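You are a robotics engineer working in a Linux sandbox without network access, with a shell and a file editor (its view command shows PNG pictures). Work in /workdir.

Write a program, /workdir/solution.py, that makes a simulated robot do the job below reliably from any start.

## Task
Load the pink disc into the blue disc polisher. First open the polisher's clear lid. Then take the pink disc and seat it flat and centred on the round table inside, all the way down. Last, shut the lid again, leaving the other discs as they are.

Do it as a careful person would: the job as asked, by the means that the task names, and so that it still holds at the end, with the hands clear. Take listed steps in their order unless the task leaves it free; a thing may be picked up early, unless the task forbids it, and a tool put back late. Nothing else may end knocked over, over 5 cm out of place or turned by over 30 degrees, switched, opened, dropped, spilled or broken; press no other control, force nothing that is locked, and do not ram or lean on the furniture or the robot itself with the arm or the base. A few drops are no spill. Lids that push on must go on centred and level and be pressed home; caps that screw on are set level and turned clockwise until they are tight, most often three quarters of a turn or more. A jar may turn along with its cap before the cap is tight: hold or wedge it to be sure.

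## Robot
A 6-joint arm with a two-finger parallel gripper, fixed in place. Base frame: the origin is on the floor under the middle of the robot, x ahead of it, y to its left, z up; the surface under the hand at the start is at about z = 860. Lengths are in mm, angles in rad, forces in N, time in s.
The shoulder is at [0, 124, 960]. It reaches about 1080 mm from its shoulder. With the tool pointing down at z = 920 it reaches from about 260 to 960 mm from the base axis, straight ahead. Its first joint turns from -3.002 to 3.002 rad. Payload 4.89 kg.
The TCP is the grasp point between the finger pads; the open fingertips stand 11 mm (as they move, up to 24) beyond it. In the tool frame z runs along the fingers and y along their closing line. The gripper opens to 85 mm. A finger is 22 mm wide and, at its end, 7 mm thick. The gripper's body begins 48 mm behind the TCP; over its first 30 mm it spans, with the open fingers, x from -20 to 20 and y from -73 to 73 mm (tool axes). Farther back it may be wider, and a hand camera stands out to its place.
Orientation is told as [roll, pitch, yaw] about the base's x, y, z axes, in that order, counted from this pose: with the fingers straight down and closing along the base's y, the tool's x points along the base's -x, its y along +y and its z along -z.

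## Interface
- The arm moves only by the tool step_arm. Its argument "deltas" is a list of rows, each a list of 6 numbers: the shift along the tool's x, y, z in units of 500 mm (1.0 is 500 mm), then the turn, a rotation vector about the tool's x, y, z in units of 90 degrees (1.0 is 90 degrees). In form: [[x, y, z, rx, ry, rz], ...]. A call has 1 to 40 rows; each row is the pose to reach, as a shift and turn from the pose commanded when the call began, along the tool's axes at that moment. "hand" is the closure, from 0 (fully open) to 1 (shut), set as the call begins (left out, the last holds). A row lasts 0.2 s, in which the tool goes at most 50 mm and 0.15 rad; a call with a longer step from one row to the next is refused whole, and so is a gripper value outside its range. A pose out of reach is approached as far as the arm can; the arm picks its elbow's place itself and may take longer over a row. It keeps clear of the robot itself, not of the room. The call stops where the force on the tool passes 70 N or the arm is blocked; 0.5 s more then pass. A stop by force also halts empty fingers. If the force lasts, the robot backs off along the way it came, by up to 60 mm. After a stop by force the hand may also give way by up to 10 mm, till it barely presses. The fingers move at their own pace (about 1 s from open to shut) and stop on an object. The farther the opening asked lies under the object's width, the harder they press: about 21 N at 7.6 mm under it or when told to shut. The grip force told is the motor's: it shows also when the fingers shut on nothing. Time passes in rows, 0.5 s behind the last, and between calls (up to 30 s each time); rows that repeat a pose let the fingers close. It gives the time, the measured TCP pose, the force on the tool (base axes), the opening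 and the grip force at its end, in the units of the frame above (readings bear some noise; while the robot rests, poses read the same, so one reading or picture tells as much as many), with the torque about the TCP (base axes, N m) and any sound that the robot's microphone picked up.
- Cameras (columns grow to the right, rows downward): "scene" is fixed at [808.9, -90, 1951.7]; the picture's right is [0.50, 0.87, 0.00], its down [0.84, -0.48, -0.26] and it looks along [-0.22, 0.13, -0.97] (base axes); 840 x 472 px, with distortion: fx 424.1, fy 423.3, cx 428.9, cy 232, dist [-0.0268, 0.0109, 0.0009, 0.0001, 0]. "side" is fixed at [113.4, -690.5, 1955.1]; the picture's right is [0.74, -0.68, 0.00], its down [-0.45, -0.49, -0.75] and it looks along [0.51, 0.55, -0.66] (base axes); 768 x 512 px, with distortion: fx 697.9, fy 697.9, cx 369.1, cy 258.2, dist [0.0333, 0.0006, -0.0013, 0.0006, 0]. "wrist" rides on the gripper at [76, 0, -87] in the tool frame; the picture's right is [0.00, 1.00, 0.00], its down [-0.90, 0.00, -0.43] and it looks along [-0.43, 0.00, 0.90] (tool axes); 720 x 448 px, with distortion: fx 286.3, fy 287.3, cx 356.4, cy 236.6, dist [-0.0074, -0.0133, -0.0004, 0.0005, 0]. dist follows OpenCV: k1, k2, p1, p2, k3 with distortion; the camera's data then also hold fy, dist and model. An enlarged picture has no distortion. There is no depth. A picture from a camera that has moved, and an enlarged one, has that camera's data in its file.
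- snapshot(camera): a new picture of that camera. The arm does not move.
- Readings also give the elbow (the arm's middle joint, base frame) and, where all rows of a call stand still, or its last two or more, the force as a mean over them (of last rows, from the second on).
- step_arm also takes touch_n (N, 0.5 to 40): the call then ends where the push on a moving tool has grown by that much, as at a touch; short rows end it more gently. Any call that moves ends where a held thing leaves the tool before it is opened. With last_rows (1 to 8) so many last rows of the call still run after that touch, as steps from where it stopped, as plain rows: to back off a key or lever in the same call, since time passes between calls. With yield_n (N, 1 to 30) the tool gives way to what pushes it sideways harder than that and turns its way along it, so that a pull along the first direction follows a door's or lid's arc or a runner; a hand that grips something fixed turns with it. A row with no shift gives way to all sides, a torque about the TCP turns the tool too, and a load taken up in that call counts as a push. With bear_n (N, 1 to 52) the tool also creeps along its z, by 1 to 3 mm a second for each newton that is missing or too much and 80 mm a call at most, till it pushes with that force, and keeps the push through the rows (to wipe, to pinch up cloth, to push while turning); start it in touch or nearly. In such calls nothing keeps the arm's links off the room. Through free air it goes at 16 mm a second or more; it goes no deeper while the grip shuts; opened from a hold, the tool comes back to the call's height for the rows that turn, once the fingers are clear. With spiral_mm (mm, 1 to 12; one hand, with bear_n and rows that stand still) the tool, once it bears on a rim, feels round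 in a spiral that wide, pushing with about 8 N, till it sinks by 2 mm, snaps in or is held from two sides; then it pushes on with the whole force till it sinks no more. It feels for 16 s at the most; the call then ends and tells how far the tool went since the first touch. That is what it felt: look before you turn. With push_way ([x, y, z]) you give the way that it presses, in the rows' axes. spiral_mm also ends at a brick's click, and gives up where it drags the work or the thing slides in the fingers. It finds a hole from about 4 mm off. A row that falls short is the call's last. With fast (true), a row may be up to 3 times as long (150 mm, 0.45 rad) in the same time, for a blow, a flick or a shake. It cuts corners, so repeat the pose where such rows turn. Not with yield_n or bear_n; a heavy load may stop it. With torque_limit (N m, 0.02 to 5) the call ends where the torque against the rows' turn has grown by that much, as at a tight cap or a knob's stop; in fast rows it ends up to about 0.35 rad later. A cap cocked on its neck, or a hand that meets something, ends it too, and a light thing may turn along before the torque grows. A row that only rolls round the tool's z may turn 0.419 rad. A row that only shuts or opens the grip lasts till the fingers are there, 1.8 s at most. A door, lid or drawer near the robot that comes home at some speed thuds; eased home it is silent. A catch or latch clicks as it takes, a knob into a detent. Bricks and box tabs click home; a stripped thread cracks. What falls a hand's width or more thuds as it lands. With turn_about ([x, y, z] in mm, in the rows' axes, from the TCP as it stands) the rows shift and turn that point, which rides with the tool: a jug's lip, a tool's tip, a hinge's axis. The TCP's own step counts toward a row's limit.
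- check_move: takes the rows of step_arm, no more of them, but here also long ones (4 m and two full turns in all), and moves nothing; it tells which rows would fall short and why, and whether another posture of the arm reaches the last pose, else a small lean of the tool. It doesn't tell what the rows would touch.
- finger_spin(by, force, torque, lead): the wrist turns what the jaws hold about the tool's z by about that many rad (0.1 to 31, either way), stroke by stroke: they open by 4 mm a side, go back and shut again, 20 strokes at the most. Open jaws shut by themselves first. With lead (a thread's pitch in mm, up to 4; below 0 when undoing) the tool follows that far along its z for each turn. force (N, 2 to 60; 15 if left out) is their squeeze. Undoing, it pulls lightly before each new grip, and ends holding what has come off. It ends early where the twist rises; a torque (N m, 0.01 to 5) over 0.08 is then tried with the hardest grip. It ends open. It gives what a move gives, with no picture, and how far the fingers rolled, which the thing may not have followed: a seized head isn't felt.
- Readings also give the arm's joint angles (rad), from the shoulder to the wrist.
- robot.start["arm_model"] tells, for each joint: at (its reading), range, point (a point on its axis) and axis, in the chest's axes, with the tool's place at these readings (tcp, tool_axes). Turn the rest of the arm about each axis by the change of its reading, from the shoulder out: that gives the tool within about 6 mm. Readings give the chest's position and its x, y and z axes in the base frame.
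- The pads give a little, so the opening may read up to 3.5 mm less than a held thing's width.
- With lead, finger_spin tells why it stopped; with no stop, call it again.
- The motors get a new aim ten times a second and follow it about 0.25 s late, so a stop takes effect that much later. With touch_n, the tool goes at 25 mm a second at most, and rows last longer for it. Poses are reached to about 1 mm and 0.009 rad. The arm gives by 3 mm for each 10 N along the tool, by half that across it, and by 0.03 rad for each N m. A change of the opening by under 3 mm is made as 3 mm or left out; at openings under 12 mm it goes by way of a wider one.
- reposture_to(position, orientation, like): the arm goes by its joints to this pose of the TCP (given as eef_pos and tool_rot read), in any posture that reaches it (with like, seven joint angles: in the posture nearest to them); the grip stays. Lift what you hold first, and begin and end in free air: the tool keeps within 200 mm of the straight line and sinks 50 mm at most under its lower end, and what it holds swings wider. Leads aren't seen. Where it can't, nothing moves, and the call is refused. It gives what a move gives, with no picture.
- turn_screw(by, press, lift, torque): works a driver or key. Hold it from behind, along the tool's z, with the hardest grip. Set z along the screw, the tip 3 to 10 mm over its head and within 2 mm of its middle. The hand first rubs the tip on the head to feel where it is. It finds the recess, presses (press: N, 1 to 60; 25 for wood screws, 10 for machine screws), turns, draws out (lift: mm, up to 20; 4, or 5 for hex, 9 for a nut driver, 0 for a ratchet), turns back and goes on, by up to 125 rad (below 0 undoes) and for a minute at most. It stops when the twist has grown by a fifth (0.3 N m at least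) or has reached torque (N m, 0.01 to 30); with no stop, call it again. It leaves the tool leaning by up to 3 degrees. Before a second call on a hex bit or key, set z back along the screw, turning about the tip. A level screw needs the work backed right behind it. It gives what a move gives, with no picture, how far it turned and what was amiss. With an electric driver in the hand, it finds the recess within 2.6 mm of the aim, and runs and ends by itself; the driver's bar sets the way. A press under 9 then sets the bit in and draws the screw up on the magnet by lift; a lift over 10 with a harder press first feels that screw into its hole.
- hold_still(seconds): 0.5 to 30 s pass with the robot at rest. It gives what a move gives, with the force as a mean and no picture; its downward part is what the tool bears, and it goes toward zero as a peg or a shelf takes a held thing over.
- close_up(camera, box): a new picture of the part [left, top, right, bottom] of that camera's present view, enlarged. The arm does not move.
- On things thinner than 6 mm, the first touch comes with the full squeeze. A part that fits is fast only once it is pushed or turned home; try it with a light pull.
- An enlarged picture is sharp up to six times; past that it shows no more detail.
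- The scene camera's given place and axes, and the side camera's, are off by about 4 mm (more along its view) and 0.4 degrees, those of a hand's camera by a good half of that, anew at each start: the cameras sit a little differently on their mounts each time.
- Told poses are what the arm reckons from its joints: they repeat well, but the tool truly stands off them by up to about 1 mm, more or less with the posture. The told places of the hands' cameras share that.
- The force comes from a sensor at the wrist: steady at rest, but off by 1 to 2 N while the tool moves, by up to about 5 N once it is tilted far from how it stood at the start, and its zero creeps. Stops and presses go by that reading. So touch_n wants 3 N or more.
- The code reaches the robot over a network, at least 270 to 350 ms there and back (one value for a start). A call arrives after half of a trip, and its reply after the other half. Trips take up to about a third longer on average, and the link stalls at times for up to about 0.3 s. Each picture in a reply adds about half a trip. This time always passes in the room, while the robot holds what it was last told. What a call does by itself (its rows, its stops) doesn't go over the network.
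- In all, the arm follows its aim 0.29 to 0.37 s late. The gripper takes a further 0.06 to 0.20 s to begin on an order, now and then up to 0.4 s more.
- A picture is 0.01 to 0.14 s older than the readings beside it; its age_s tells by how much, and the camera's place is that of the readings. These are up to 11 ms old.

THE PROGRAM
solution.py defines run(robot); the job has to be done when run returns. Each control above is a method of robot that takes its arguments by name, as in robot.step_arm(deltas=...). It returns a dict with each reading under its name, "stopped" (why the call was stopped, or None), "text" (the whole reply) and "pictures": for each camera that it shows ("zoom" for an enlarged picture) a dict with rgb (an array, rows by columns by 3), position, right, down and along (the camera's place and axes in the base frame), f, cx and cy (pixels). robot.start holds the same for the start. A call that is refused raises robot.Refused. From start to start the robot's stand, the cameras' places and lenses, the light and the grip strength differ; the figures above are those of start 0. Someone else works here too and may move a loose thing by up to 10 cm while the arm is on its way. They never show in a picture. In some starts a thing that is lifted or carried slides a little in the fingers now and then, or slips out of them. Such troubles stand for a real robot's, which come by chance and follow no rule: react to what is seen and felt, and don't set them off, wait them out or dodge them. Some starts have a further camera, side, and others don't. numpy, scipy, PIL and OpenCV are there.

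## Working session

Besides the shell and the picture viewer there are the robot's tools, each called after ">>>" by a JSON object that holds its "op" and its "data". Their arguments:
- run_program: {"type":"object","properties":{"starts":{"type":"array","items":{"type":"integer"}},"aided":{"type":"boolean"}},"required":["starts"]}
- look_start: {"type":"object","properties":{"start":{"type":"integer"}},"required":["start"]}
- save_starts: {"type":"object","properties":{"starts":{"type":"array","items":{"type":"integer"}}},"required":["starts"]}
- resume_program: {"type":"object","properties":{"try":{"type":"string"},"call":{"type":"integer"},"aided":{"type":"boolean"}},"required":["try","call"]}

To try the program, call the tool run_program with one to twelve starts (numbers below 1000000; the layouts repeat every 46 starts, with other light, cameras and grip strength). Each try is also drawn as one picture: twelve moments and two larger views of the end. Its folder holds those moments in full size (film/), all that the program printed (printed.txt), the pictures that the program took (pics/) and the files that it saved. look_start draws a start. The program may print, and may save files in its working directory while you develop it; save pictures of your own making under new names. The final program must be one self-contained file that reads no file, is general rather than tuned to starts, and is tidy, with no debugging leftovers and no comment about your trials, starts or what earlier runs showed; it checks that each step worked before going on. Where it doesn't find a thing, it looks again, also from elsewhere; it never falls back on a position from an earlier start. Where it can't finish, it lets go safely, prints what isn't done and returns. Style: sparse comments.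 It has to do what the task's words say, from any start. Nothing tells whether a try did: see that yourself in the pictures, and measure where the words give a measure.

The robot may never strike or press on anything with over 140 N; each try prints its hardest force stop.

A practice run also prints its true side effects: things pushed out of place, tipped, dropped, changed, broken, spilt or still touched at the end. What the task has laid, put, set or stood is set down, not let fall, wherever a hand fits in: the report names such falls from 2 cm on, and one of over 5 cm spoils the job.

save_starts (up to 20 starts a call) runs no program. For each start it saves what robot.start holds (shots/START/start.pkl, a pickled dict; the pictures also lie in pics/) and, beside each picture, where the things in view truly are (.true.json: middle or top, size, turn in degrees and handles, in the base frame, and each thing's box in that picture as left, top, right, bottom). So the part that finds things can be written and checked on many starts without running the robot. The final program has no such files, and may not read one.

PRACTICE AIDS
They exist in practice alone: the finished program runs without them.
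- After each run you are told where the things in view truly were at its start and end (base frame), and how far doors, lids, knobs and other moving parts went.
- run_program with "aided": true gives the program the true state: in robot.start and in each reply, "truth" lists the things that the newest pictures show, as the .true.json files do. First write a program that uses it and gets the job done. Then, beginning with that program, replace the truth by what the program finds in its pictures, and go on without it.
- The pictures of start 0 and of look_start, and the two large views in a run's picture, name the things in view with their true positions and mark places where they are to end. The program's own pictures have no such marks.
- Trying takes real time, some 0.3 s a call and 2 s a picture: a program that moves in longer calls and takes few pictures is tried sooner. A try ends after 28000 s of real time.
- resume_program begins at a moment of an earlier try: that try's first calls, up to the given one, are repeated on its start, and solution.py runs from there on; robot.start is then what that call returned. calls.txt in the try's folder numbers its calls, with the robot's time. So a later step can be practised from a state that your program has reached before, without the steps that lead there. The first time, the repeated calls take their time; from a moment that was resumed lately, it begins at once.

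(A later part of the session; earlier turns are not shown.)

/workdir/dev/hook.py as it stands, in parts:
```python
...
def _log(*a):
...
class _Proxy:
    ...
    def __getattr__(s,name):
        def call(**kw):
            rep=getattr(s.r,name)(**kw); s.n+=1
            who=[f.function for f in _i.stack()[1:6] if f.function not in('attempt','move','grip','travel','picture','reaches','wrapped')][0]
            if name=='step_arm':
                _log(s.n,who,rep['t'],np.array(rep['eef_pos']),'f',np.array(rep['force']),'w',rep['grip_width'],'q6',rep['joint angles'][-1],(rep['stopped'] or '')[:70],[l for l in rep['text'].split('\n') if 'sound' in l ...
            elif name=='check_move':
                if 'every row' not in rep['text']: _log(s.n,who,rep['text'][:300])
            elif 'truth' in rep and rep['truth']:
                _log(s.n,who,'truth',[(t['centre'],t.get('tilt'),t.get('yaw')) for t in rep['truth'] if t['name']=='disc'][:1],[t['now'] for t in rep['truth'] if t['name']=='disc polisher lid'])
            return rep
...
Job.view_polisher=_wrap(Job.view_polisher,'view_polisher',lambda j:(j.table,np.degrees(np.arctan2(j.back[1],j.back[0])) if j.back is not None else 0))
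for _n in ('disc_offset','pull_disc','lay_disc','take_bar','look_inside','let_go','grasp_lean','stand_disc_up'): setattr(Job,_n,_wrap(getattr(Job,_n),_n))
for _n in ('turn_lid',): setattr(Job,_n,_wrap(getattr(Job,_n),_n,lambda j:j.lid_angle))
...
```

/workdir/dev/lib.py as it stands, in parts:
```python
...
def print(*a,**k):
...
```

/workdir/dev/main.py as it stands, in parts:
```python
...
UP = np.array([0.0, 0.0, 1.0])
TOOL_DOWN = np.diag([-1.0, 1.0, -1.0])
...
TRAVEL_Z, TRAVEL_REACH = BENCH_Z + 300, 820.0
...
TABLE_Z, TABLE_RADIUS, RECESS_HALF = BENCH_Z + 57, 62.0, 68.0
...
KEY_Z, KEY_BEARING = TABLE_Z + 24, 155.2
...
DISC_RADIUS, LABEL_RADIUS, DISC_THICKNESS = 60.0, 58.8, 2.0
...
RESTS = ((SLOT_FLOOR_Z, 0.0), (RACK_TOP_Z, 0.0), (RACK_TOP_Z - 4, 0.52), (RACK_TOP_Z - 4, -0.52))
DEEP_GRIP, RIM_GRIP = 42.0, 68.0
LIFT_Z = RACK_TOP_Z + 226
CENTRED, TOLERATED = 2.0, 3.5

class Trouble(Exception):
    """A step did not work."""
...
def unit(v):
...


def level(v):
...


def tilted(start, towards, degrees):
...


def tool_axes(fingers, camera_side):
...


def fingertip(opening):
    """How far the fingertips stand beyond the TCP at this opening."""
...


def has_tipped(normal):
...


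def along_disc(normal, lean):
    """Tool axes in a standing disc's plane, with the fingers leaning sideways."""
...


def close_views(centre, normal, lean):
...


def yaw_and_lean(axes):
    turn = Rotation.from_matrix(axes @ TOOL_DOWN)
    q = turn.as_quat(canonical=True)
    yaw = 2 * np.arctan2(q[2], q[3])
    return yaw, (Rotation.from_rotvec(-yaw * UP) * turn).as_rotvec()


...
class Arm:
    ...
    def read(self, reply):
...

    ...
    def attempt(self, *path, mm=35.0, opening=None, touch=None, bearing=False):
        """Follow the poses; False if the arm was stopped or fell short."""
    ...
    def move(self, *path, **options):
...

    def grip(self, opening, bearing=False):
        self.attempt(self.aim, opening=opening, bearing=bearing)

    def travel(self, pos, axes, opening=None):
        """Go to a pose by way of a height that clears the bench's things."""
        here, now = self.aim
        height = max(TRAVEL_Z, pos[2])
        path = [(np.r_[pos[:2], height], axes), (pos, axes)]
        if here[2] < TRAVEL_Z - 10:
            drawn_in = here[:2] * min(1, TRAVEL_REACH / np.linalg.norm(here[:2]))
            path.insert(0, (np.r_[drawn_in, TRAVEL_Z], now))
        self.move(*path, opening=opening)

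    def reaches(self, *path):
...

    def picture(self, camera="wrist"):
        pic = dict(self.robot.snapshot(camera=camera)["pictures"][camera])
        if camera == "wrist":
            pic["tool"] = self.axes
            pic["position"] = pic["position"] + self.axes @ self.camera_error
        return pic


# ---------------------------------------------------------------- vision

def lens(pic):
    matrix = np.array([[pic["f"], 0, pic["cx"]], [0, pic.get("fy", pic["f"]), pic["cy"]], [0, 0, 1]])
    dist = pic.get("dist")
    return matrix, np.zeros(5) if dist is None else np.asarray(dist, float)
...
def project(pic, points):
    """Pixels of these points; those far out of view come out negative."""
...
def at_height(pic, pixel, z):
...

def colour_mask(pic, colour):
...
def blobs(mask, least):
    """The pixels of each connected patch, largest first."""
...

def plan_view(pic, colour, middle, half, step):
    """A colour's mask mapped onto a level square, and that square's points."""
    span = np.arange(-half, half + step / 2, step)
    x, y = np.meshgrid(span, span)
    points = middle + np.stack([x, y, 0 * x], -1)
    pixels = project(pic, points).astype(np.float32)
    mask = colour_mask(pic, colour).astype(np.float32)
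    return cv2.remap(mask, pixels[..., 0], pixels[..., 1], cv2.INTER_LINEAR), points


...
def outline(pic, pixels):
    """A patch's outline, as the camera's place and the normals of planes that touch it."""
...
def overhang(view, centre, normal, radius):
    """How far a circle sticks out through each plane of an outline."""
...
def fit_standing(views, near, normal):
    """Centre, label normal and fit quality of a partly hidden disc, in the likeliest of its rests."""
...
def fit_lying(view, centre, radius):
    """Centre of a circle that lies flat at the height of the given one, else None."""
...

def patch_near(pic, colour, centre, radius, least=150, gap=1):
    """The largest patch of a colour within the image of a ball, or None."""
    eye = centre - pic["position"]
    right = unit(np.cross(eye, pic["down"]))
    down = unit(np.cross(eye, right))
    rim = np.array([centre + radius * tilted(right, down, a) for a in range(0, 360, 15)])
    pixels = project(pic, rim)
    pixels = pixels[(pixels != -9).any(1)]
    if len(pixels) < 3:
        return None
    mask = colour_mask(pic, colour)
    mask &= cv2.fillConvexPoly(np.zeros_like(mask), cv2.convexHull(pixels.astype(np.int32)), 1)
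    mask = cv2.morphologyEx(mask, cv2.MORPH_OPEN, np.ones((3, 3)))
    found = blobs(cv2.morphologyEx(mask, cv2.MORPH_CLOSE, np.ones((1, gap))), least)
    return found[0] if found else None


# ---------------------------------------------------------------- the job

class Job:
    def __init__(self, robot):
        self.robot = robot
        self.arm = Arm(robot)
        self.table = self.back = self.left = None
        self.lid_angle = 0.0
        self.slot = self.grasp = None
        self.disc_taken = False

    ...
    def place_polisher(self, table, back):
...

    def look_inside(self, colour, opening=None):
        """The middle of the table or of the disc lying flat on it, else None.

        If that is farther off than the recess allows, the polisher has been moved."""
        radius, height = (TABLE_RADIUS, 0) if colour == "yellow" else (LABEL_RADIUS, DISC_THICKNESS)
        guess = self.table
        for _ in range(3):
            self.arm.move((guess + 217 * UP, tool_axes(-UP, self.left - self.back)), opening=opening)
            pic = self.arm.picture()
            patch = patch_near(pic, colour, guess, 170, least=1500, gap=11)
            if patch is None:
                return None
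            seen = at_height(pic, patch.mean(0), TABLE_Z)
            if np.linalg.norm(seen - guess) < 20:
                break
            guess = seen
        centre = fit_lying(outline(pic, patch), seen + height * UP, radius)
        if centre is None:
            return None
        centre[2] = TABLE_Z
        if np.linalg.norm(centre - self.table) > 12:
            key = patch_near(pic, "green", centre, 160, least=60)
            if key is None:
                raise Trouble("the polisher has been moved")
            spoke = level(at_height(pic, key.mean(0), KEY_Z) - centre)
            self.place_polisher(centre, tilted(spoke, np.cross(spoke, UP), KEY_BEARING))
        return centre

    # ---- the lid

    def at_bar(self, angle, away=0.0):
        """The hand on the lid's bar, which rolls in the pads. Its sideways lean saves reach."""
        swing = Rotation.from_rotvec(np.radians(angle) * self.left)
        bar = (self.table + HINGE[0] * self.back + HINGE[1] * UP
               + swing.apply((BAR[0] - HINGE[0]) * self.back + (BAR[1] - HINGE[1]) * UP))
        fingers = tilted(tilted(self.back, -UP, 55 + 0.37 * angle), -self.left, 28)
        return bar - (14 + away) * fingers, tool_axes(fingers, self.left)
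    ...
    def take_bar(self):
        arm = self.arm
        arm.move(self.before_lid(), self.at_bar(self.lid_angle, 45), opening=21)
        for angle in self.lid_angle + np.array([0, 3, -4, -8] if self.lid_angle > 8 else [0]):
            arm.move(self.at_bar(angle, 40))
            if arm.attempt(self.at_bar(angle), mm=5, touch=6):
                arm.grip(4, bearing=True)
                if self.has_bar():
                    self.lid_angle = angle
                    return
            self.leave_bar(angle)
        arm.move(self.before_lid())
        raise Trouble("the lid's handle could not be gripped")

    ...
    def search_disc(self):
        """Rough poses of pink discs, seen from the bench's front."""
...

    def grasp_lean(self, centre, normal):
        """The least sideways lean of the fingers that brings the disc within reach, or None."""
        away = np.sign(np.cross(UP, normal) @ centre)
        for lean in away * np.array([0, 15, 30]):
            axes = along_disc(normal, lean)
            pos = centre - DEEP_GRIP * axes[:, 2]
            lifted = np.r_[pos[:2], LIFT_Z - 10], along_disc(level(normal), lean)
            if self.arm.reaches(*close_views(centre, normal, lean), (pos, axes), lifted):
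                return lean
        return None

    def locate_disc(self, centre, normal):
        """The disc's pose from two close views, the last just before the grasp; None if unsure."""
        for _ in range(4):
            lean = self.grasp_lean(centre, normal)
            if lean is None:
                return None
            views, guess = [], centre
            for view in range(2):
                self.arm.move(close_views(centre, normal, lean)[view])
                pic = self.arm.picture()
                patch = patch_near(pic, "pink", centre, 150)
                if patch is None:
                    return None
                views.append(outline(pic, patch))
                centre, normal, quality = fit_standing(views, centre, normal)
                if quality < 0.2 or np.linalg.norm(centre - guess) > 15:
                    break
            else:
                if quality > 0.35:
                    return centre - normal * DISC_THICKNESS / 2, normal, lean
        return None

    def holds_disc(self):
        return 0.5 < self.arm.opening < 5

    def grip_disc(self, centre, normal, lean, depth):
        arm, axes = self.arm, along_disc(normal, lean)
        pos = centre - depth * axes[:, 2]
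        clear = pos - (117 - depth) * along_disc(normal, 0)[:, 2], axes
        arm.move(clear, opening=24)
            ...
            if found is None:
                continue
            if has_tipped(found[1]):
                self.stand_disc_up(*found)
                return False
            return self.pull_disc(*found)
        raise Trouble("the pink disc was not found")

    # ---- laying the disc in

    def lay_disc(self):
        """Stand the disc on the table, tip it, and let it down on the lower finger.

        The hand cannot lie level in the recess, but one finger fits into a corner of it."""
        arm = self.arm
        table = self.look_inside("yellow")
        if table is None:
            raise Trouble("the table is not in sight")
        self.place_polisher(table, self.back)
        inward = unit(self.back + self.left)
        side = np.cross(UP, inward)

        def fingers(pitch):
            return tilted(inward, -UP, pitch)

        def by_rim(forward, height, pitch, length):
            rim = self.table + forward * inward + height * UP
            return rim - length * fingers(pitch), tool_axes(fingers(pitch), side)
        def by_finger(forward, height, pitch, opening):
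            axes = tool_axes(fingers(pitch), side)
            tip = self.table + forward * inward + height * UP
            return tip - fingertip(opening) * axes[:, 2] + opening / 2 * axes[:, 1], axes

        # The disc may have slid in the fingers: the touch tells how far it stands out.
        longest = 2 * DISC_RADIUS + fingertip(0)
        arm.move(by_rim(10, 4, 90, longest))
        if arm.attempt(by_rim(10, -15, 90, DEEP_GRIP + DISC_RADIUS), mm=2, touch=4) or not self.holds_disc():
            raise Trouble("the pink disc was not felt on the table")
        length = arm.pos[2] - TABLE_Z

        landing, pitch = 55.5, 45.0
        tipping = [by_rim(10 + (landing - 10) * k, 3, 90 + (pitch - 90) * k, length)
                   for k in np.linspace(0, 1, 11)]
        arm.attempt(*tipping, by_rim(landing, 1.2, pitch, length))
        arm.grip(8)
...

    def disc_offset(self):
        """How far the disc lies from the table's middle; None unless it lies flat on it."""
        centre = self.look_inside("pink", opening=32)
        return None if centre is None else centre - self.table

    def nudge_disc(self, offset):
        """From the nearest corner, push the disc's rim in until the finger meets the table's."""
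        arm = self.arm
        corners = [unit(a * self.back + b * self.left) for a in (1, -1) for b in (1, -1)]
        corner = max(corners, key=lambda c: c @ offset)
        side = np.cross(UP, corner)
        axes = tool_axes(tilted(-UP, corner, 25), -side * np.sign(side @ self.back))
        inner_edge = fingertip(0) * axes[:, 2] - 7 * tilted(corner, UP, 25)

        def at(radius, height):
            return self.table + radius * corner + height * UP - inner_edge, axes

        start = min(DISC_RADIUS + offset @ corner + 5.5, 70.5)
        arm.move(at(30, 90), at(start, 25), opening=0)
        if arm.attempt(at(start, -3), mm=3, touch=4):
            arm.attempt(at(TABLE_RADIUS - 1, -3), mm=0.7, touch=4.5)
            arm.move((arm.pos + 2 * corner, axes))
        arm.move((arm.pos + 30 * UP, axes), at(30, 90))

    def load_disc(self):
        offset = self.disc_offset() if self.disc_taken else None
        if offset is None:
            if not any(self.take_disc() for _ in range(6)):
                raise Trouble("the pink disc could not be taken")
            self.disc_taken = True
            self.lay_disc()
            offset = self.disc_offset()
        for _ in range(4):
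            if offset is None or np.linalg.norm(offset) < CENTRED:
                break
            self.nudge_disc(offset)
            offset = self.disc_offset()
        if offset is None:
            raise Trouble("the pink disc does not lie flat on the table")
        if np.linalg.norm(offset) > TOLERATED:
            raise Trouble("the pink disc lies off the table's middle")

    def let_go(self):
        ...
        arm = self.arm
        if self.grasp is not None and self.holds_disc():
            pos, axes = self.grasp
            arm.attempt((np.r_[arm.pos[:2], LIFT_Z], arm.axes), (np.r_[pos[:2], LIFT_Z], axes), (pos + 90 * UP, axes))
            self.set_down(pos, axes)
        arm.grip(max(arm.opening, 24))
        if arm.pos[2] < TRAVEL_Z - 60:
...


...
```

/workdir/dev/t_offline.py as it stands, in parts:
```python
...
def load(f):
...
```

```bash
cd /workdir/dev; cp main.py main_v2.py; python3 - <<'E'
s=open('main.py').read()
def rep(a,b,n=1):
    global s
    assert s.count(a)==n,(a,s.count(a))
    s=s.replace(a,b)
def block(start,end,new):
    global s
    i=s.index(start); j=s.index(end,i)
    s=s[:i]+new+s[j:]

rep("DEEP_GRIP, RIM_GRIP = 42.0, 68.0\n","DEEP_GRIP, RIM_GRIPS = 42.0, (80.0, 76.0, 72.0)\n")
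rep("CENTRED, TOLERATED = 2.0, 3.5","CENTRED, TOLERATED = 2.0, 4.0")

rep('''def yaw_and_lean(axes):''','''def grasp_path(centre, normal, lean, depth):
    """Poses clear of the disc, on it, half drawn out, and upright above its foot."""
    axes, upright = along_disc(normal, lean), along_disc(level(normal), lean)
    down = along_disc(normal, 0)[:, 2]
    pos = centre - depth * axes[:, 2]
    top = np.r_[(centre + DISC_RADIUS * down - depth * upright[:, 2])[:2], LIFT_Z]
    return (pos - (117 - depth) * down, axes), (pos, axes), (pos + 50 * UP, axes), (top, upright)


def yaw_and_lean(axes):''')

rep('''    def grip(self, opening, bearing=False):''','''    def feel(self, pose, mm, touch):
        """Go towards a pose; True if something is met on the way, twice at one place."""
        met = np.full(3, np.inf)
        for _ in range(4):
            if self.attempt(pose, mm=mm, touch=touch):
                return False
            if np.linalg.norm(self.pos - met) < 2:
                break
            met, mm = self.pos, min(mm, 2)
        return True

    def grip(self, opening, bearing=False):''')
rep('''            path.insert(0, (np.r_[drawn_in, TRAVEL_Z], now))
''','''            upright = Rotation.from_rotvec(yaw_and_lean(now)[0] * UP).as_matrix() @ TOOL_DOWN
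            path.insert(0, (np.r_[drawn_in, TRAVEL_Z], upright))
''')
rep('''            pic["position"] = pic["position"] + self.axes @ self.camera_error
        return pic
''','''            pic["position"] = pic["position"] + self.axes @ self.camera_error
        return pic

    def close_up(self, pixel, half):
        box = [int(v) for v in (*(pixel - half), *(pixel + half))]
        pic = dict(self.robot.close_up(camera="wrist", box=box)["pictures"]["zoom"])
        pic["position"] = pic["position"] + self.axes @ self.camera_error
        return pic
''')

rep('''def patch_near(pic, colour''','''def fit_offset(pic, near):
    """How far the lying disc is from the table's middle, by the rim that shows around it."""
    label = patch_near(pic, "pink", near, 80)
    if label is None:
        return None
    rim = np.argwhere(cv2.morphologyEx(mask_near(pic, "yellow", near, 68), cv2.MORPH_OPEN, np.ones((2, 2))))
    disc, both = outline(pic, label), outline(pic, np.vstack([label, rim[:, ::-1]]))

    def residuals(p):
        centre, table = p[:3], p[:3] - np.r_[p[3:], DISC_THICKNESS]
        outer = np.maximum(overhang(both, table, UP, TABLE_RADIUS), overhang(both, centre, UP, LABEL_RADIUS))
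        return np.r_[overhang(disc, centre, UP, LABEL_RADIUS), outer]

    return np.r_[least_squares(residuals, np.r_[near, 0, 0], loss="soft_l1", f_scale=0.3).x[3:], 0]


def patch_near(pic, colour''')
block('def patch_near(pic, colour, centre, radius, least','# ---------------------------------------------------------------- the job','@@PATCH@@')
s=s.replace('@@PATCH@@','')
rep('''def plan_view(pic,''','''def mask_near(pic, colour, centre, radius):
    """A colour's mask within the image of a ball."""
    eye = centre - pic["position"]
    right = unit(np.cross(eye, pic["down"]))
    down = unit(np.cross(eye, right))
    pixels = project(pic, np.array([centre + radius * tilted(right, down, a) for a in range(0, 360, 15)]))
    pixels = pixels[(pixels != -9).any(1)].astype(np.int32)
    ball = np.zeros(pic["rgb"].shape[:2], np.uint8)
    if len(pixels) > 2:
        cv2.fillConvexPoly(ball, cv2.convexHull(pixels), 1)
    return ball & colour_mask(pic, colour)


def patch_near(pic, colour, centre, radius, least=150, gap=1):
    mask = cv2.morphologyEx(mask_near(pic, colour, centre, radius), cv2.MORPH_OPEN, np.ones((3, 3)))
    found = blobs(cv2.morphologyEx(mask, cv2.MORPH_CLOSE, np.ones((1, gap))), least)
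    return found[0] if found else None


def plan_view(pic,''')

rep("        self.slot = self.grasp = None\n","        self.grasp = None\n")
block('    def look_inside(self','    # ---- the lid','''    def look_inside(self, colour, opening=None):
        """A picture of the table or of the disc lying flat on it, and that thing's middle; else None.

        If it is farther off than the recess allows, the polisher has been moved."""
        radius, height, play = (TABLE_RADIUS, 0, 4) if colour == "yellow" else (LABEL_RADIUS, DISC_THICKNESS, 12)
        guess = self.table
        for _ in range(3):
            self.arm.move((guess + 217 * UP, tool_axes(-UP, self.left - self.back)), opening=opening)
            pic = self.arm.picture()
            patch = patch_near(pic, colour, guess, 170, least=1500, gap=11)
            if patch is None:
                return None
            seen = at_height(pic, patch.mean(0), TABLE_Z)
            if np.linalg.norm(seen - guess) < 20:
                break
            guess = seen
        centre = fit_lying(outline(pic, patch), seen + height * UP, radius)
        if centre is None:
            return None
        if np.linalg.norm((centre - self.table)[:2]) > play:
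            key = patch_near(pic, "green", centre, 160, least=60)
            if key is None:
                raise Trouble("the polisher has been moved")
            spoke = level(at_height(pic, key.mean(0), KEY_Z) - centre)
            self.place_polisher(centre, tilted(spoke, np.cross(spoke, UP), KEY_BEARING))
        return pic, centre

''')
rep('''            if arm.attempt(self.at_bar(angle), mm=5, touch=6):''','''            if not arm.feel(self.at_bar(angle), mm=5, touch=6):''')

block('    def grasp_lean(self','    # ---- laying the disc in','''    def grasp_lean(self, centre, normal):
        """The least sideways lean of the fingers that brings the disc within reach, or None."""
        outwards = centre + 8 * level(centre)
        depth = RIM_GRIPS[0] if has_tipped(normal) else DEEP_GRIP
        for lean in np.sign(np.cross(UP, normal) @ centre) * np.array([0, 15, 30]):
            if self.arm.reaches(*close_views(outwards, normal, lean), *grasp_path(outwards, normal, lean, depth)):
                return lean
        return None

    def locate_disc(self, centre, normal):
        """The disc's pose from two close views, the last just before the grasp; None if unsure."""
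        views = []
        for _ in range(6):
            lean = self.grasp_lean(centre, normal)
            if lean is None:
                return None
            self.arm.move(close_views(centre, normal, lean)[len(views)])
            pic = self.arm.picture()
            patch = patch_near(pic, "pink", centre, 150)
            if patch is None:
                return None
            views.append(outline(pic, patch))
            guess = centre
            centre, normal, quality = fit_standing(views, guess, normal)
            if quality < 0.35 or np.linalg.norm(centre - guess) > 15:
                views = []
            elif len(views) == 2:
                return centre - normal * DISC_THICKNESS / 2, normal, lean
        return None

    def holds_disc(self):
        return 0.5 < self.arm.opening < 2.8

    def grip_disc(self, centre, normal, lean):
        """Grip the disc by its faces. One that leans on its neighbour offers only its rim."""
        arm, depths = self.arm, RIM_GRIPS
        if not has_tipped(normal):
            # The fingers stand it upright in its slot.
            centre, depths = centre + level(normal) * normal[2] * 35, [DEEP_GRIP]
        paths = [grasp_path(centre, normal, lean, depth) for depth in depths]
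        arm.move(paths[0][0], opening=24)
        for path in paths:
            if arm.feel(path[1], mm=5, touch=5):
                break
            arm.grip(0)
            if self.holds_disc():
                self.grasp = path
                return True
            empty = arm.opening < 1
            arm.grip(24)
            if not empty:
                break
        arm.move(paths[0][0], mm=15)
        return False

    def draw_disc(self):
        arm = self.arm
        clear, _, half_out, top = self.grasp
        lifted = arm.attempt(half_out, mm=12) and self.holds_disc() and arm.attempt(top, mm=25)
        if not self.holds_disc():
            arm.grip(24)
            arm.attempt(clear if arm.pos[2] < clear[0][2] else top, mm=15)
            return False
        if not lifted:
            raise Trouble("the pink disc could not be drawn out")
        return True

    def take_disc(self):
        for centre, normal in self.search_disc():
            found = self.locate_disc(centre, normal)
            if found is not None:
                return self.grip_disc(*found) and self.draw_disc()
        raise Trouble("the pink disc was not found")

''')
rep('''        table = self.look_inside("yellow")
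        if table is None:
            raise Trouble("the table is not in sight")
        self.place_polisher(table, self.back)
''','''        if self.look_inside("yellow") is None:
            raise Trouble("the table is not in sight")
''')
rep('''        if arm.attempt(by_rim(10, -15, 90, DEEP_GRIP + DISC_RADIUS), mm=2, touch=4) or not self.holds_disc():''',
    '''        if not (arm.feel(by_rim(10, -15, 90, DEEP_GRIP + DISC_RADIUS), mm=2, touch=4) and self.holds_disc()):''')
block('    def disc_offset(self','    def load_disc(self','''    def disc_offset(self):
        """How far the disc lies from the table's middle; None unless it lies flat on it."""
        seen = self.look_inside("pink", opening=32)
        if seen is None:
            return None
        pic, centre = seen
        return fit_offset(self.arm.close_up(project(pic, centre), 80), centre)

    def nudge_disc(self, offset):
        """From the nearest corner of the recess, push the disc's rim in with the shut fingertips."""
        arm = self.arm
        corners = [unit(a * self.back + b * self.left) for a in (1, -1) for b in (1, -1)]
        corner = max(corners, key=lambda c: c @ offset)
        side = np.cross(UP, corner)
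        axes = tool_axes(tilted(-UP, corner, 12), -side * np.sign(side @ self.back))
        inner_edge = fingertip(0) * axes[:, 2] - 7 * tilted(corner, UP, 12)

        def at(radius, height):
            return self.table + radius * corner + height * UP - inner_edge, axes

        start = min(DISC_RADIUS + offset @ corner + 2.5, 68)
        arm.move(at(30, 90), at(start, 25), opening=0)
        if not arm.feel(at(start, 0.3), mm=3, touch=4):
            arm.attempt(at(DISC_RADIUS, 0.3), mm=0.7, touch=5)
        arm.move(at(start, 6), mm=2)
        arm.move(at(start, 30), at(30, 90))

''')
block('''        if self.grasp is not None and self.holds_disc():''','''        arm.grip(max(arm.opening, 24))''','''        if self.grasp is not None and self.holds_disc():
            clear, (pos, axes), _, top = self.grasp
            arm.attempt((np.r_[arm.pos[:2], LIFT_Z], arm.axes), top, (pos + 90 * UP, axes))
            arm.feel((pos - 3 * UP, axes), mm=3, touch=4)
''')
rep("            clear, (pos, axes), _, top = self.grasp","            _, (pos, axes), _, top = self.grasp")
open('main.py','w').write(s)
E
python3 -m pyflakes main.py 2>&1 | head; sed -i "s/'pull_disc','lay_disc','take_bar','look_inside','let_go','grasp_lean','stand_disc_up'/'grip_disc','draw_disc','lay_disc','take_bar','let_go','grasp_lean'/; s/not in('attempt',/not in('attempt','feel','close_up',/" hook.py; python3 -c "
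exec(open('main.py').read()+open('hook.py').read())
import pickle
for f in ['020_start35/z0','020_start35/z5','021_start35/z2']:
    pic=pickle.load(open('../runs/'+f+'.pkl','rb')); print(fit_offset(pic,np.array([749,154,919.])))
"; rm -f log.txt; wc -l main.py
```

```text
python3.13: No module named pyflakes
[-2.7 -2.4  0. ]
[ 3.8 -2.4  0. ]
[-2.1 -2.6  0. ]
773 main.py
```

```bash
cd /workdir/dev; python3 - <<'E'
s=open('main.py').read()
a='''            if arm.feel(path[1], mm=5, touch=5):
                break
'''
b='''            if arm.feel(path[1], mm=5, touch=5) and np.linalg.norm(arm.pos - path[1][0]) > 8:
                break
'''
assert a in s
open('main.py','w').write(s.replace(a,b))
E
cat > hook_drop.py <<'E'

# ---- experiment: the first lift lets the disc go above its slot, a little to one side
_draw=Job.draw_disc; _n=[0]
def _dropping(self):
    _n[0]+=1
    if _n[0]>1: return _draw(self)
    arm=self.arm; pos,axes=self.grasp[1]
    rs=np.random.RandomState(int(abs(pos[0])*1000)%100000); h=rs.uniform(55,80); off=rs.choice([-1,1])*rs.uniform(2.5,3.5)
    arm.move((pos+40*UP,axes),(pos+h*UP+off*self.back,axes),mm=12); arm.grip(8); arm.move((pos+140*UP,axes),mm=15)
    _log('DROP',h,off); return False
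Job.draw_disc=_dropping
E
cat > hook_bias.py <<'E'

# ---- experiment: the disc is laid off the middle
_lay=Job.lay_disc
def _biased(self):
    true=self.table.copy(); rs=np.random.RandomState(int(abs(true[0])*1000)%100000); a=rs.uniform(0,6.28); b=3.2*np.array([np.cos(a),np.sin(a),0])
    look=self.look_inside
    def shifted(*x,**k):
        r=look(*x,**k); self.table=self.table+b; return r
    self.look_inside=shifted
    try: _lay(self)
    finally: del self.look_inside; self.table=self.table-b; _log('BIAS',b)
Job.lay_disc=_biased
E
cat main.py hook.py hook_bias.py > ../solution.py
```

```text
(no output)
```

>>> {"op": "run_program", "data": {"starts": [33,35,36,37,38,39], "aided": true}}

```text
start 33: the program ran to its end; ended at 329 s after 162 calls; force stops 0; side effects: none; picture: runs/022_start33/film.png
truly, at the start (base frame, mm): disc polisher lid middle [782.0, 118.0, 940.0], turned to -0.0 degrees (shut 0.0, open 100.0); disc middle [868.0, -193.0, 926.0], turned -45.0 degrees; disc polisher well top [785.0, 120.0, 917.0], turned -45.0 degrees; disc middle [804.0, -256.0, 926.0], turned -45.0 degrees
truly, at the end (base frame, mm): disc polisher lid middle [851.0, 187.0, 1018.0], turned to 98.6 degrees (shut 0.0, open 100.0); disc middle [788.0, 124.0, 918.0], turned 170.0 degrees; disc polisher well top [785.0, 120.0, 917.0], turned -45.0 degrees; disc polisher table middle [785.0, 120.0, 914.0], turned to 0.7 degrees (shut 0.0, open 360.0); disc polisher clean key middle [744.0, 9.0, 939.0], slid to -0.0 (shut 0.0, open 3.0); disc polisher repair key middle [673.0, 79.0, 939.0], slid to -0.0 (shut 0.0, open 3.0); disc polisher middle [771.0, 106.0, 897.0], turned -45.0 degrees; disc copier verify key middle [542.0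, 216.0, 1037.0], slid to -0.0 (shut 0.0, open 3.0); disc polisher plug middle [985.0, 222.0, 955.0], turned -45.0 degrees; disc polisher cord middle [936.0, 202.0, 876.0]; disc copier middle [601.0, 332.0, 980.0], turned -45.0 degrees; disc copier upper tray middle [552.0, 283.0, 968.0], slid to 0.0 (shut 0.0, open 150.0); disc copier plug middle [787.0, 420.0, 955.0], turned -45.0 degrees; disc copier copy key middle [485.0, 273.0, 1037.0], slid to -0.0 (shut 0.0, open 3.0); disc middle [931.0, -129.0, 926.0], turned -45.0 degrees; disc middle [899.0, -161.0, 926.0], turned -45.0 degrees
truly, parts that move: disc polisher lid turns from 0 (shut) to 100 (open) degrees: -0 at the start, -0 to 98.6 on the way, 98.6 at the end; disc polisher repair key slides from 0 (shut) to 3 (open) mm: -0 at the start, -0 to -0 on the way, -0 at the end; disc copier verify key slides from 0 (shut) to 3 (open) mm: -0 at the start, -0 to -0 on the way, -0 at the end; disc polisher clean key slides from 0 (shut) to 3 (open) mm: -0 at the start, -0 to -0 on the way, -0 at the end; disc copier upper tray slides from 0 (shut) to 150 (open) mm: 0 at the start, 0 to 0 on the way, 0 at the end; disc copier copy key slides from 0 (shut) to 3 (open) mm: -0 at the start, -0 to -0 on the way, -0 at the end; disc copier lower tray slides from 0 (shut) to 150 (open) mm: 0 at the start, 0 to 0 on the way, 0 at the end; disc polisher table turns from 0 (shut) to 360 (open) degrees: 0 at the start, -0.4 to 0.8 on the way, 0.7 at the end
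Not done: seat the pink disc, shut the lid (the pink disc lies off the table's middle).

start 35: the program ran to its end; ended at 272 s after 133 calls; force stops 0; side effects: none; picture: runs/022_start35/film.png
truly, at the start (base frame, mm): disc polisher lid middle [747.0, 153.0, 940.0], turned to -0.0 degrees (shut 0.0, open 100.0); disc middle [832.0, -158.0, 926.0], turned -45.0 degrees; disc polisher well top [750.0, 156.0, 917.0], turned -45.0 degrees; disc copier copy key middle [450.0, 308.0, 1037.0], slid to -0.0 (shut 0.0, open 3.0); slide scanner scan key middle [271.0, 486.0, 974.0], slid to -0.0 (shut 0.0, open 3.0); disc copier verify key middle [506.0, 252.0, 1037.0], slid to -0.0 (shut 0.0, open 3.0); reel recorder take-up reel middle [151.0, 678.0, 1130.0], turned to 0.0 degrees (shut 0.0, open 360.0); slide scanner film switch middle [274.0, 418.0, 894.0], turned to -0.0 degrees (shut 0.0, open 40.0); photo slide middle [153.0, 407.0, 891.0], turned -45.0 degrees; photo slide middle [130.0, 385.0, 891.0], turned -45.0 degrees; photo slide middle [175.0, 430.0, 891.0], turned -45.0 degrees; photo slide middle [107.0, 362.0, 891.0], turned -45.0 degrees; slide scanner middle [311.0, 495.0, 915.0], turned -45.0 degrees; disc copier upper tray middle [516.0, 318.0, 968.0], slid to 0.0 (shut 0.0, open 150.0)
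truly, at the end (base frame, mm): disc polisher lid middle [747.0, 153.0, 940.0], turned to -0.0 degrees (shut 0.0, open 100.0); disc middle [747.0, 154.0, 918.0], turned 179.0 degrees; disc polisher well top [749.0, 156.0, 917.0], turned -45.0 degrees; disc polisher repair key middle [638.0, 115.0, 939.0], slid to -0.0 (shut 0.0, open 3.0); disc polisher clean key middle [708.0, 44.0, 939.0], slid to -0.0 (shut 0.0, open 3.0); disc copier verify key middle [506.0, 252.0, 1037.0], slid to -0.0 (shut 0.0, open 3.0); disc polisher middle [735.0, 142.0, 897.0], turned -45.0 degrees; disc polisher table middle [749.0, 156.0, 914.0], turned to -2.0 degrees (shut 0.0, open 360.0); disc copier copy key middle [450.0, 308.0, 1037.0], slid to -0.0 (shut 0.0, open 3.0); disc copier upper tray middle [516.0, 318.0, 968.0], slid to 0.0 (shut 0.0, open 150.0); disc middle [801.0, -189.0, 926.0], turned -45.0 degrees; disc middle [769.0, -221.0, 926.0], turned -45.0 degrees; disc copier middle [566.0, 368.0, 980.0], turned -45.0 degrees; disc copier lower tray middle [516.0, 318.0, 898.0], slid to 0.0 (shut 0.0, open 150.0); disc middle [864.0, -126.0, 926.0], turned -45.0 degrees; disc middle [896.0, -94.0, 926.0], turned -45.0 degrees
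truly, parts that move: disc polisher lid turns from 0 (shut) to 100 (open) degrees: -0 at the start, -0 to 96.7 on the way, -0 at the end; disc copier copy key slides from 0 (shut) to 3 (open) mm: -0 at the start, -0 to -0 on the way, -0 at the end; slide scanner scan key slides from 0 (shut) to 3 (open) mm: -0 at the start, -0 to -0 on the way, -0 at the end; disc copier verify key slides from 0 (shut) to 3 (open) mm: -0 at the start, -0 to -0 on the way, -0 at the end; reel recorder take-up reel turns from 0 (shut) to 360 (open) degrees: 0 at the start, 0 to 0 on the way, 0 at the end; slide scanner film switch turns from 0 (shut) to 40 (open) degrees: -0 at the start, -0 to -0 on the way, -0 at the end; disc copier upper tray slides from 0 (shut) to 150 (open) mm: 0 at the start, 0 to 0 on the way, 0 at the end; disc polisher repair key slides from 0 (shut) to 3 (open) mm: -0 at the start, -0 to -0 on the way, -0 at the end

start 36: the program ran to its end; ended at 229 s after 108 calls; force stops 0; side effects: none; picture: runs/022_start36/film.png
truly, at the start (base frame, mm): disc polisher lid middle [782.0, 118.0, 940.0], turned to -0.0 degrees (shut 0.0, open 100.0); disc middle [868.0, -193.0, 926.0], turned -45.0 degrees; disc polisher well top [785.0, 120.0, 917.0], turned -45.0 degrees; disc copier verify key middle [542.0, 216.0, 1037.0], slid to -0.0 (shut 0.0, open 3.0); disc polisher repair key middle [673.0, 79.0, 939.0], slid to -0.0 (shut 0.0, open 3.0); disc polisher clean key middle [744.0, 8.0, 939.0], slid to -0.0 (shut 0.0, open 3.0); disc copier copy key middle [485.0, 273.0, 1037.0], slid to -0.0 (shut 0.0, open 3.0)
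truly, at the end (base frame, mm): disc polisher lid middle [782.0, 118.0, 940.0], turned to -0.0 degrees (shut 0.0, open 100.0); disc middle [782.0, 119.0, 918.0], turned 166.0 degrees; disc polisher well top [785.0, 120.0, 917.0], turned -45.0 degrees; disc polisher repair key middle [673.0, 79.0, 939.0], slid to -0.0 (shut 0.0, open 3.0); disc polisher clean key middle [744.0, 8.0, 939.0], slid to -0.0 (shut 0.0, open 3.0); disc copier verify key middle [542.0, 216.0, 1037.0], slid to -0.0 (shut 0.0, open 3.0); disc polisher middle [771.0, 106.0, 897.0], turned -45.0 degrees; disc polisher table middle [785.0, 120.0, 914.0], turned to -0.1 degrees (shut 0.0, open 360.0); disc copier copy key middle [485.0, 273.0, 1037.0], slid to -0.0 (shut 0.0, open 3.0); disc copier upper tray middle [552.0, 283.0, 968.0], slid to 0.0 (shut 0.0, open 150.0); disc middle [836.0, -225.0, 926.0], turned -45.0 degrees; disc middle [804.0, -257.0, 926.0], turned -45.0 degrees; disc copier middle [601.0, 332.0, 980.0], turned -45.0 degrees; disc copier lower tray middle [552.0, 283.0, 898.0], slid to 0.0 (shut 0.0, open 150.0); disc middle [900.0, -161.0, 926.0], turned -45.0 degrees; disc middle [931.0, -129.0, 926.0], turned -45.0 degrees
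truly, parts that move: disc polisher lid turns from 0 (shut) to 100 (open) degrees: -0 at the start, -0 to 97 on the way, -0 at the end; disc copier verify key slides from 0 (shut) to 3 (open) mm: -0 at the start, -0 to -0 on the way, -0 at the end; disc polisher repair key slides from 0 (shut) to 3 (open) mm: -0 at the start, -0 to -0 on the way, -0 at the end; disc polisher clean key slides from 0 (shut) to 3 (open) mm: -0 at the start, -0 to -0 on the way, -0 at the end; disc copier copy key slides from 0 (shut) to 3 (open) mm: -0 at the start, -0 to -0 on the way, -0 at the end; disc copier upper tray slides from 0 (shut) to 150 (open) mm: 0 at the start, 0 to 0 on the way, 0 at the end; disc copier lower tray slides from 0 (shut) to 150 (open) mm: 0 at the start, 0 to 0 on the way, 0 at the end; disc polisher table turns from 0 (shut) to 360 (open) degrees: 0 at the start, -0.3 to 0 on the way, -0.1 at the end

start 37: the program ran to its end; ended at 222 s after 118 calls; force stops 0; side effects: none; picture: runs/022_start37/film.png
truly, at the start (base frame, mm): disc polisher lid middle [712.0, 118.0, 940.0], turned to -0.0 degrees (shut 0.0, open 100.0); disc middle [797.0, -193.0, 926.0], turned -45.0 degrees; disc polisher well top [714.0, 120.0, 917.0], turned -45.0 degrees
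truly, at the end (base frame, mm): disc polisher lid middle [712.0, 118.0, 940.0], turned to -0.0 degrees (shut 0.0, open 100.0); disc middle [715.0, 119.0, 918.0], turned -180.0 degrees; disc polisher well top [714.0, 120.0, 917.0], turned -45.0 degrees; disc polisher repair key middle [603.0, 79.0, 939.0], slid to -0.0 (shut 0.0, open 3.0); disc polisher clean key middle [673.0, 9.0, 939.0], slid to -0.0 (shut 0.0, open 3.0); disc copier verify key middle [471.0, 216.0, 1037.0], slid to -0.0 (shut 0.0, open 3.0); disc polisher middle [700.0, 106.0, 897.0], turned -45.0 degrees; disc polisher table middle [714.0, 120.0, 914.0], turned to -1.0 degrees (shut 0.0, open 360.0); disc copier copy key middle [414.0, 273.0, 1037.0], slid to -0.0 (shut 0.0, open 3.0); disc copier upper tray middle [481.0, 283.0, 968.0], slid to 0.0 (shut 0.0, open 150.0); disc middle [765.0, -225.0, 926.0], turned -45.0 degrees; disc middle [734.0, -256.0, 926.0], turned -45.0 degrees; disc copier middle [530.0, 332.0, 980.0], turned -45.0 degrees; disc middle [829.0, -161.0, 926.0], turned -45.0 degrees; disc copier lower tray middle [481.0, 283.0, 898.0], slid to 0.0 (shut 0.0, open 150.0); disc middle [861.0, -129.0, 926.0], turned -45.0 degrees
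truly, parts that move: disc polisher lid turns from 0 (shut) to 100 (open) degrees: -0 at the start, -0 to 97.7 on the way, -0 at the end; disc polisher repair key slides from 0 (shut) to 3 (open) mm: -0 at the start, -0 to -0 on the way, -0 at the end; disc copier verify key slides from 0 (shut) to 3 (open) mm: -0 at the start, -0 to -0 on the way, -0 at the end; disc polisher clean key slides from 0 (shut) to 3 (open) mm: -0 at the start, -0 to -0 on the way, -0 at the end; disc copier upper tray slides from 0 (shut) to 150 (open) mm: 0 at the start, 0 to 0 on the way, 0 at the end; disc copier copy key slides from 0 (shut) to 3 (open) mm: -0 at the start, -0 to -0 on the way, -0 at the end; disc copier lower tray slides from 0 (shut) to 150 (open) mm: 0 at the start, 0 to 0 on the way, 0 at the end; disc polisher table turns from 0 (shut) to 360 (open) degrees: -0 at the start, -1.2 to -0 on the way, -1 at the end

start 38: the program ran to its end; ended at 320 s after 158 calls; force stops 0; side effects: none; picture: runs/022_start38/film.png
truly, at the start (base frame, mm): disc polisher lid middle [747.0, 153.0, 940.0], turned to -0.0 degrees (shut 0.0, open 100.0); disc middle [832.0, -157.0, 926.0], turned -45.0 degrees; disc polisher well top [750.0, 156.0, 917.0], turned -45.0 degrees; disc copier copy key middle [450.0, 308.0, 1037.0], slid to -0.0 (shut 0.0, open 3.0); disc copier verify key middle [506.0, 252.0, 1037.0], slid to -0.0 (shut 0.0, open 3.0); disc copier upper tray middle [516.0, 318.0, 968.0], slid to 0.0 (shut 0.0, open 150.0); slide scanner scan key middle [271.0, 486.0, 974.0], slid to -0.0 (shut 0.0, open 3.0); disc copier middle [566.0, 368.0, 980.0], turned -45.0 degrees; slide scanner film switch middle [274.0, 418.0, 894.0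], turned to -0.0 degrees (shut 0.0, open 40.0); disc copier lower tray middle [516.0, 318.0, 898.0], slid to 0.0 (shut 0.0, open 150.0); slide scanner middle [311.0, 495.0, 915.0], turned -45.0 degrees; photo slide middle [153.0, 407.0, 891.0], turned -45.0 degrees; photo slide middle [130.0, 385.0, 891.0], turned -45.0 degrees; photo slide middle [175.0, 430.0, 891.0], turned -45.0 degrees; photo slide middle [107.0, 362.0, 891.0], turned -45.0 degrees
truly, at the end (base frame, mm): disc polisher lid middle [813.0, 220.0, 1019.0], turned to 96.2 degrees (shut 0.0, open 100.0); disc middle [747.0, 153.0, 918.0], turned 179.0 degrees; disc polisher well top [749.0, 156.0, 917.0], turned -45.0 degrees; disc polisher table middle [749.0, 156.0, 914.0], turned to -0.6 degrees (shut 0.0, open 360.0); disc polisher repair key middle [638.0, 115.0, 939.0], slid to -0.0 (shut 0.0, open 3.0); disc polisher clean key middle [708.0, 44.0, 939.0], slid to -0.0 (shut 0.0, open 3.0); disc polisher middle [735.0, 141.0, 897.0], turned -45.0 degrees; disc copier verify key middle [506.0, 252.0, 1037.0], slid to -0.0 (shut 0.0, open 3.0); disc polisher plug middle [950.0, 257.0, 955.0], turned -45.0 degrees; disc polisher cord middle [900.0, 237.0, 876.0]; disc copier middle [566.0, 368.0, 980.0], turned -45.0 degrees; disc copier upper tray middle [516.0, 318.0, 968.0], slid to 0.0 (shut 0.0, open 150.0); disc copier plug middle [752.0, 455.0, 955.0], turned -45.0 degrees; disc copier copy key middle [450.0, 308.0, 1037.0], slid to -0.0 (shut 0.0, open 3.0); disc middle [896.0, -94.0, 926.0], turned -45.0 degrees; disc middle [864.0, -125.0, 926.0], turned -45.0 degrees
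truly, parts that move: disc polisher lid turns from 0 (shut) to 100 (open) degrees: -0 at the start, -0 to 96.4 on the way, 96.2 at the end; disc copier copy key slides from 0 (shut) to 3 (open) mm: -0 at the start, -0 to -0 on the way, -0 at the end; disc copier verify key slides from 0 (shut) to 3 (open) mm: -0 at the start, -0 to -0 on the way, -0 at the end; disc copier upper tray slides from 0 (shut) to 150 (open) mm: 0 at the start, 0 to 0 on the way, 0 at the end; slide scanner scan key slides from 0 (shut) to 3 (open) mm: -0 at the start, -0 to -0 on the way, -0 at the end; slide scanner film switch turns from 0 (shut) to 40 (open) degrees: -0 at the start, -0 to -0 on the way, -0 at the end; disc copier lower tray slides from 0 (shut) to 150 (open) mm: 0 at the start, 0 to 0 on the way, 0 at the end; disc polisher repair key slides from 0 (shut) to 3 (open) mm: -0 at the start, -0 to -0 on the way, -0 at the end
Not done: seat the pink disc, shut the lid (the pink disc lies off the table's middle).

start 39: the program ran to its end; ended at 307 s after 133 calls; force stops 0; side effects: none; picture: runs/022_start39/film.png
truly, at the start (base frame, mm): disc polisher lid middle [712.0, 118.0, 940.0], turned to -0.0 degrees (shut 0.0, open 100.0); disc middle [797.0, -193.0, 926.0], turned -45.0 degrees; disc polisher well top [714.0, 120.0, 917.0], turned -45.0 degrees; disc copier copy key middle [414.0, 273.0, 1037.0], slid to -0.0 (shut 0.0, open 3.0); slide scanner scan key middle [235.0, 450.0, 974.0], slid to -0.0 (shut 0.0, open 3.0); disc copier verify key middle [471.0, 216.0, 1037.0], slid to -0.0 (shut 0.0, open 3.0); disc copier upper tray middle [481.0, 283.0, 968.0], slid to 0.0 (shut 0.0, open 150.0); disc copier middle [530.0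, 332.0, 980.0], turned -45.0 degrees; slide scanner middle [276.0, 460.0, 915.0], turned -45.0 degrees; slide scanner film switch middle [239.0, 383.0, 894.0], turned to -0.0 degrees (shut 0.0, open 40.0); reel recorder take-up reel middle [115.0, 643.0, 1130.0], turned to 0.0 degrees (shut 0.0, open 360.0); disc copier lower tray middle [481.0, 283.0, 898.0], slid to 0.0 (shut 0.0, open 150.0); photo slide middle [140.0, 395.0, 891.0], turned -45.0 degrees; photo slide middle [117.0, 372.0, 891.0], turned -45.0 degrees; photo slide middle [95.0, 349.0, 891.0], turned -45.0 degrees; slide holder middle [106.0, 361.0, 870.0], turned -45.0 degrees
truly, at the end (base frame, mm): disc polisher lid middle [712.0, 118.0, 940.0], turned to -0.0 degrees (shut 0.0, open 100.0); disc middle [711.0, 121.0, 918.0], turned -180.0 degrees; disc polisher well top [714.0, 120.0, 917.0], turned -45.0 degrees; disc polisher repair key middle [603.0, 79.0, 939.0], slid to -0.0 (shut 0.0, open 3.0); disc polisher clean key middle [673.0, 9.0, 939.0], slid to -0.0 (shut 0.0, open 3.0); disc copier verify key middle [471.0, 216.0, 1037.0], slid to -0.0 (shut 0.0, open 3.0); disc polisher middle [700.0, 106.0, 897.0], turned -45.0 degrees; disc polisher table middle [714.0, 120.0, 914.0], turned to 0.4 degrees (shut 0.0, open 360.0); disc copier copy key middle [414.0, 273.0, 1037.0], slid to -0.0 (shut 0.0, open 3.0); disc copier upper tray middle [481.0, 283.0, 968.0], slid to 0.0 (shut 0.0, open 150.0); disc middle [765.0, -225.0, 926.0], turned -45.0 degrees; disc middle [734.0, -256.0, 926.0], turned -45.0 degrees; disc copier middle [530.0, 332.0, 980.0], turned -45.0 degrees; disc copier lower tray middle [481.0, 283.0, 898.0], slid to 0.0 (shut 0.0, open 150.0); disc middle [829.0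, -161.0, 926.0], turned -45.0 degrees; disc middle [861.0, -129.0, 926.0], turned -45.0 degrees
truly, parts that move: disc polisher lid turns from 0 (shut) to 100 (open) degrees: -0 at the start, -0 to 97.2 on the way, -0 at the end; disc copier copy key slides from 0 (shut) to 3 (open) mm: -0 at the start, -0 to -0 on the way, -0 at the end; slide scanner scan key slides from 0 (shut) to 3 (open) mm: -0 at the start, -0 to -0 on the way, -0 at the end; disc copier verify key slides from 0 (shut) to 3 (open) mm: -0 at the start, -0 to -0 on the way, -0 at the end; disc copier upper tray slides from 0 (shut) to 150 (open) mm: 0 at the start, 0 to 0 on the way, 0 at the end; slide scanner film switch turns from 0 (shut) to 40 (open) degrees: -0 at the start, -0 to -0 on the way, -0 at the end; reel recorder take-up reel turns from 0 (shut) to 360 (open) degrees: 0 at the start, 0 to 0 on the way, 0 at the end; disc copier lower tray slides from 0 (shut) to 150 (open) mm: 0 at the start, 0 to 0 on the way, 0 at the end
```

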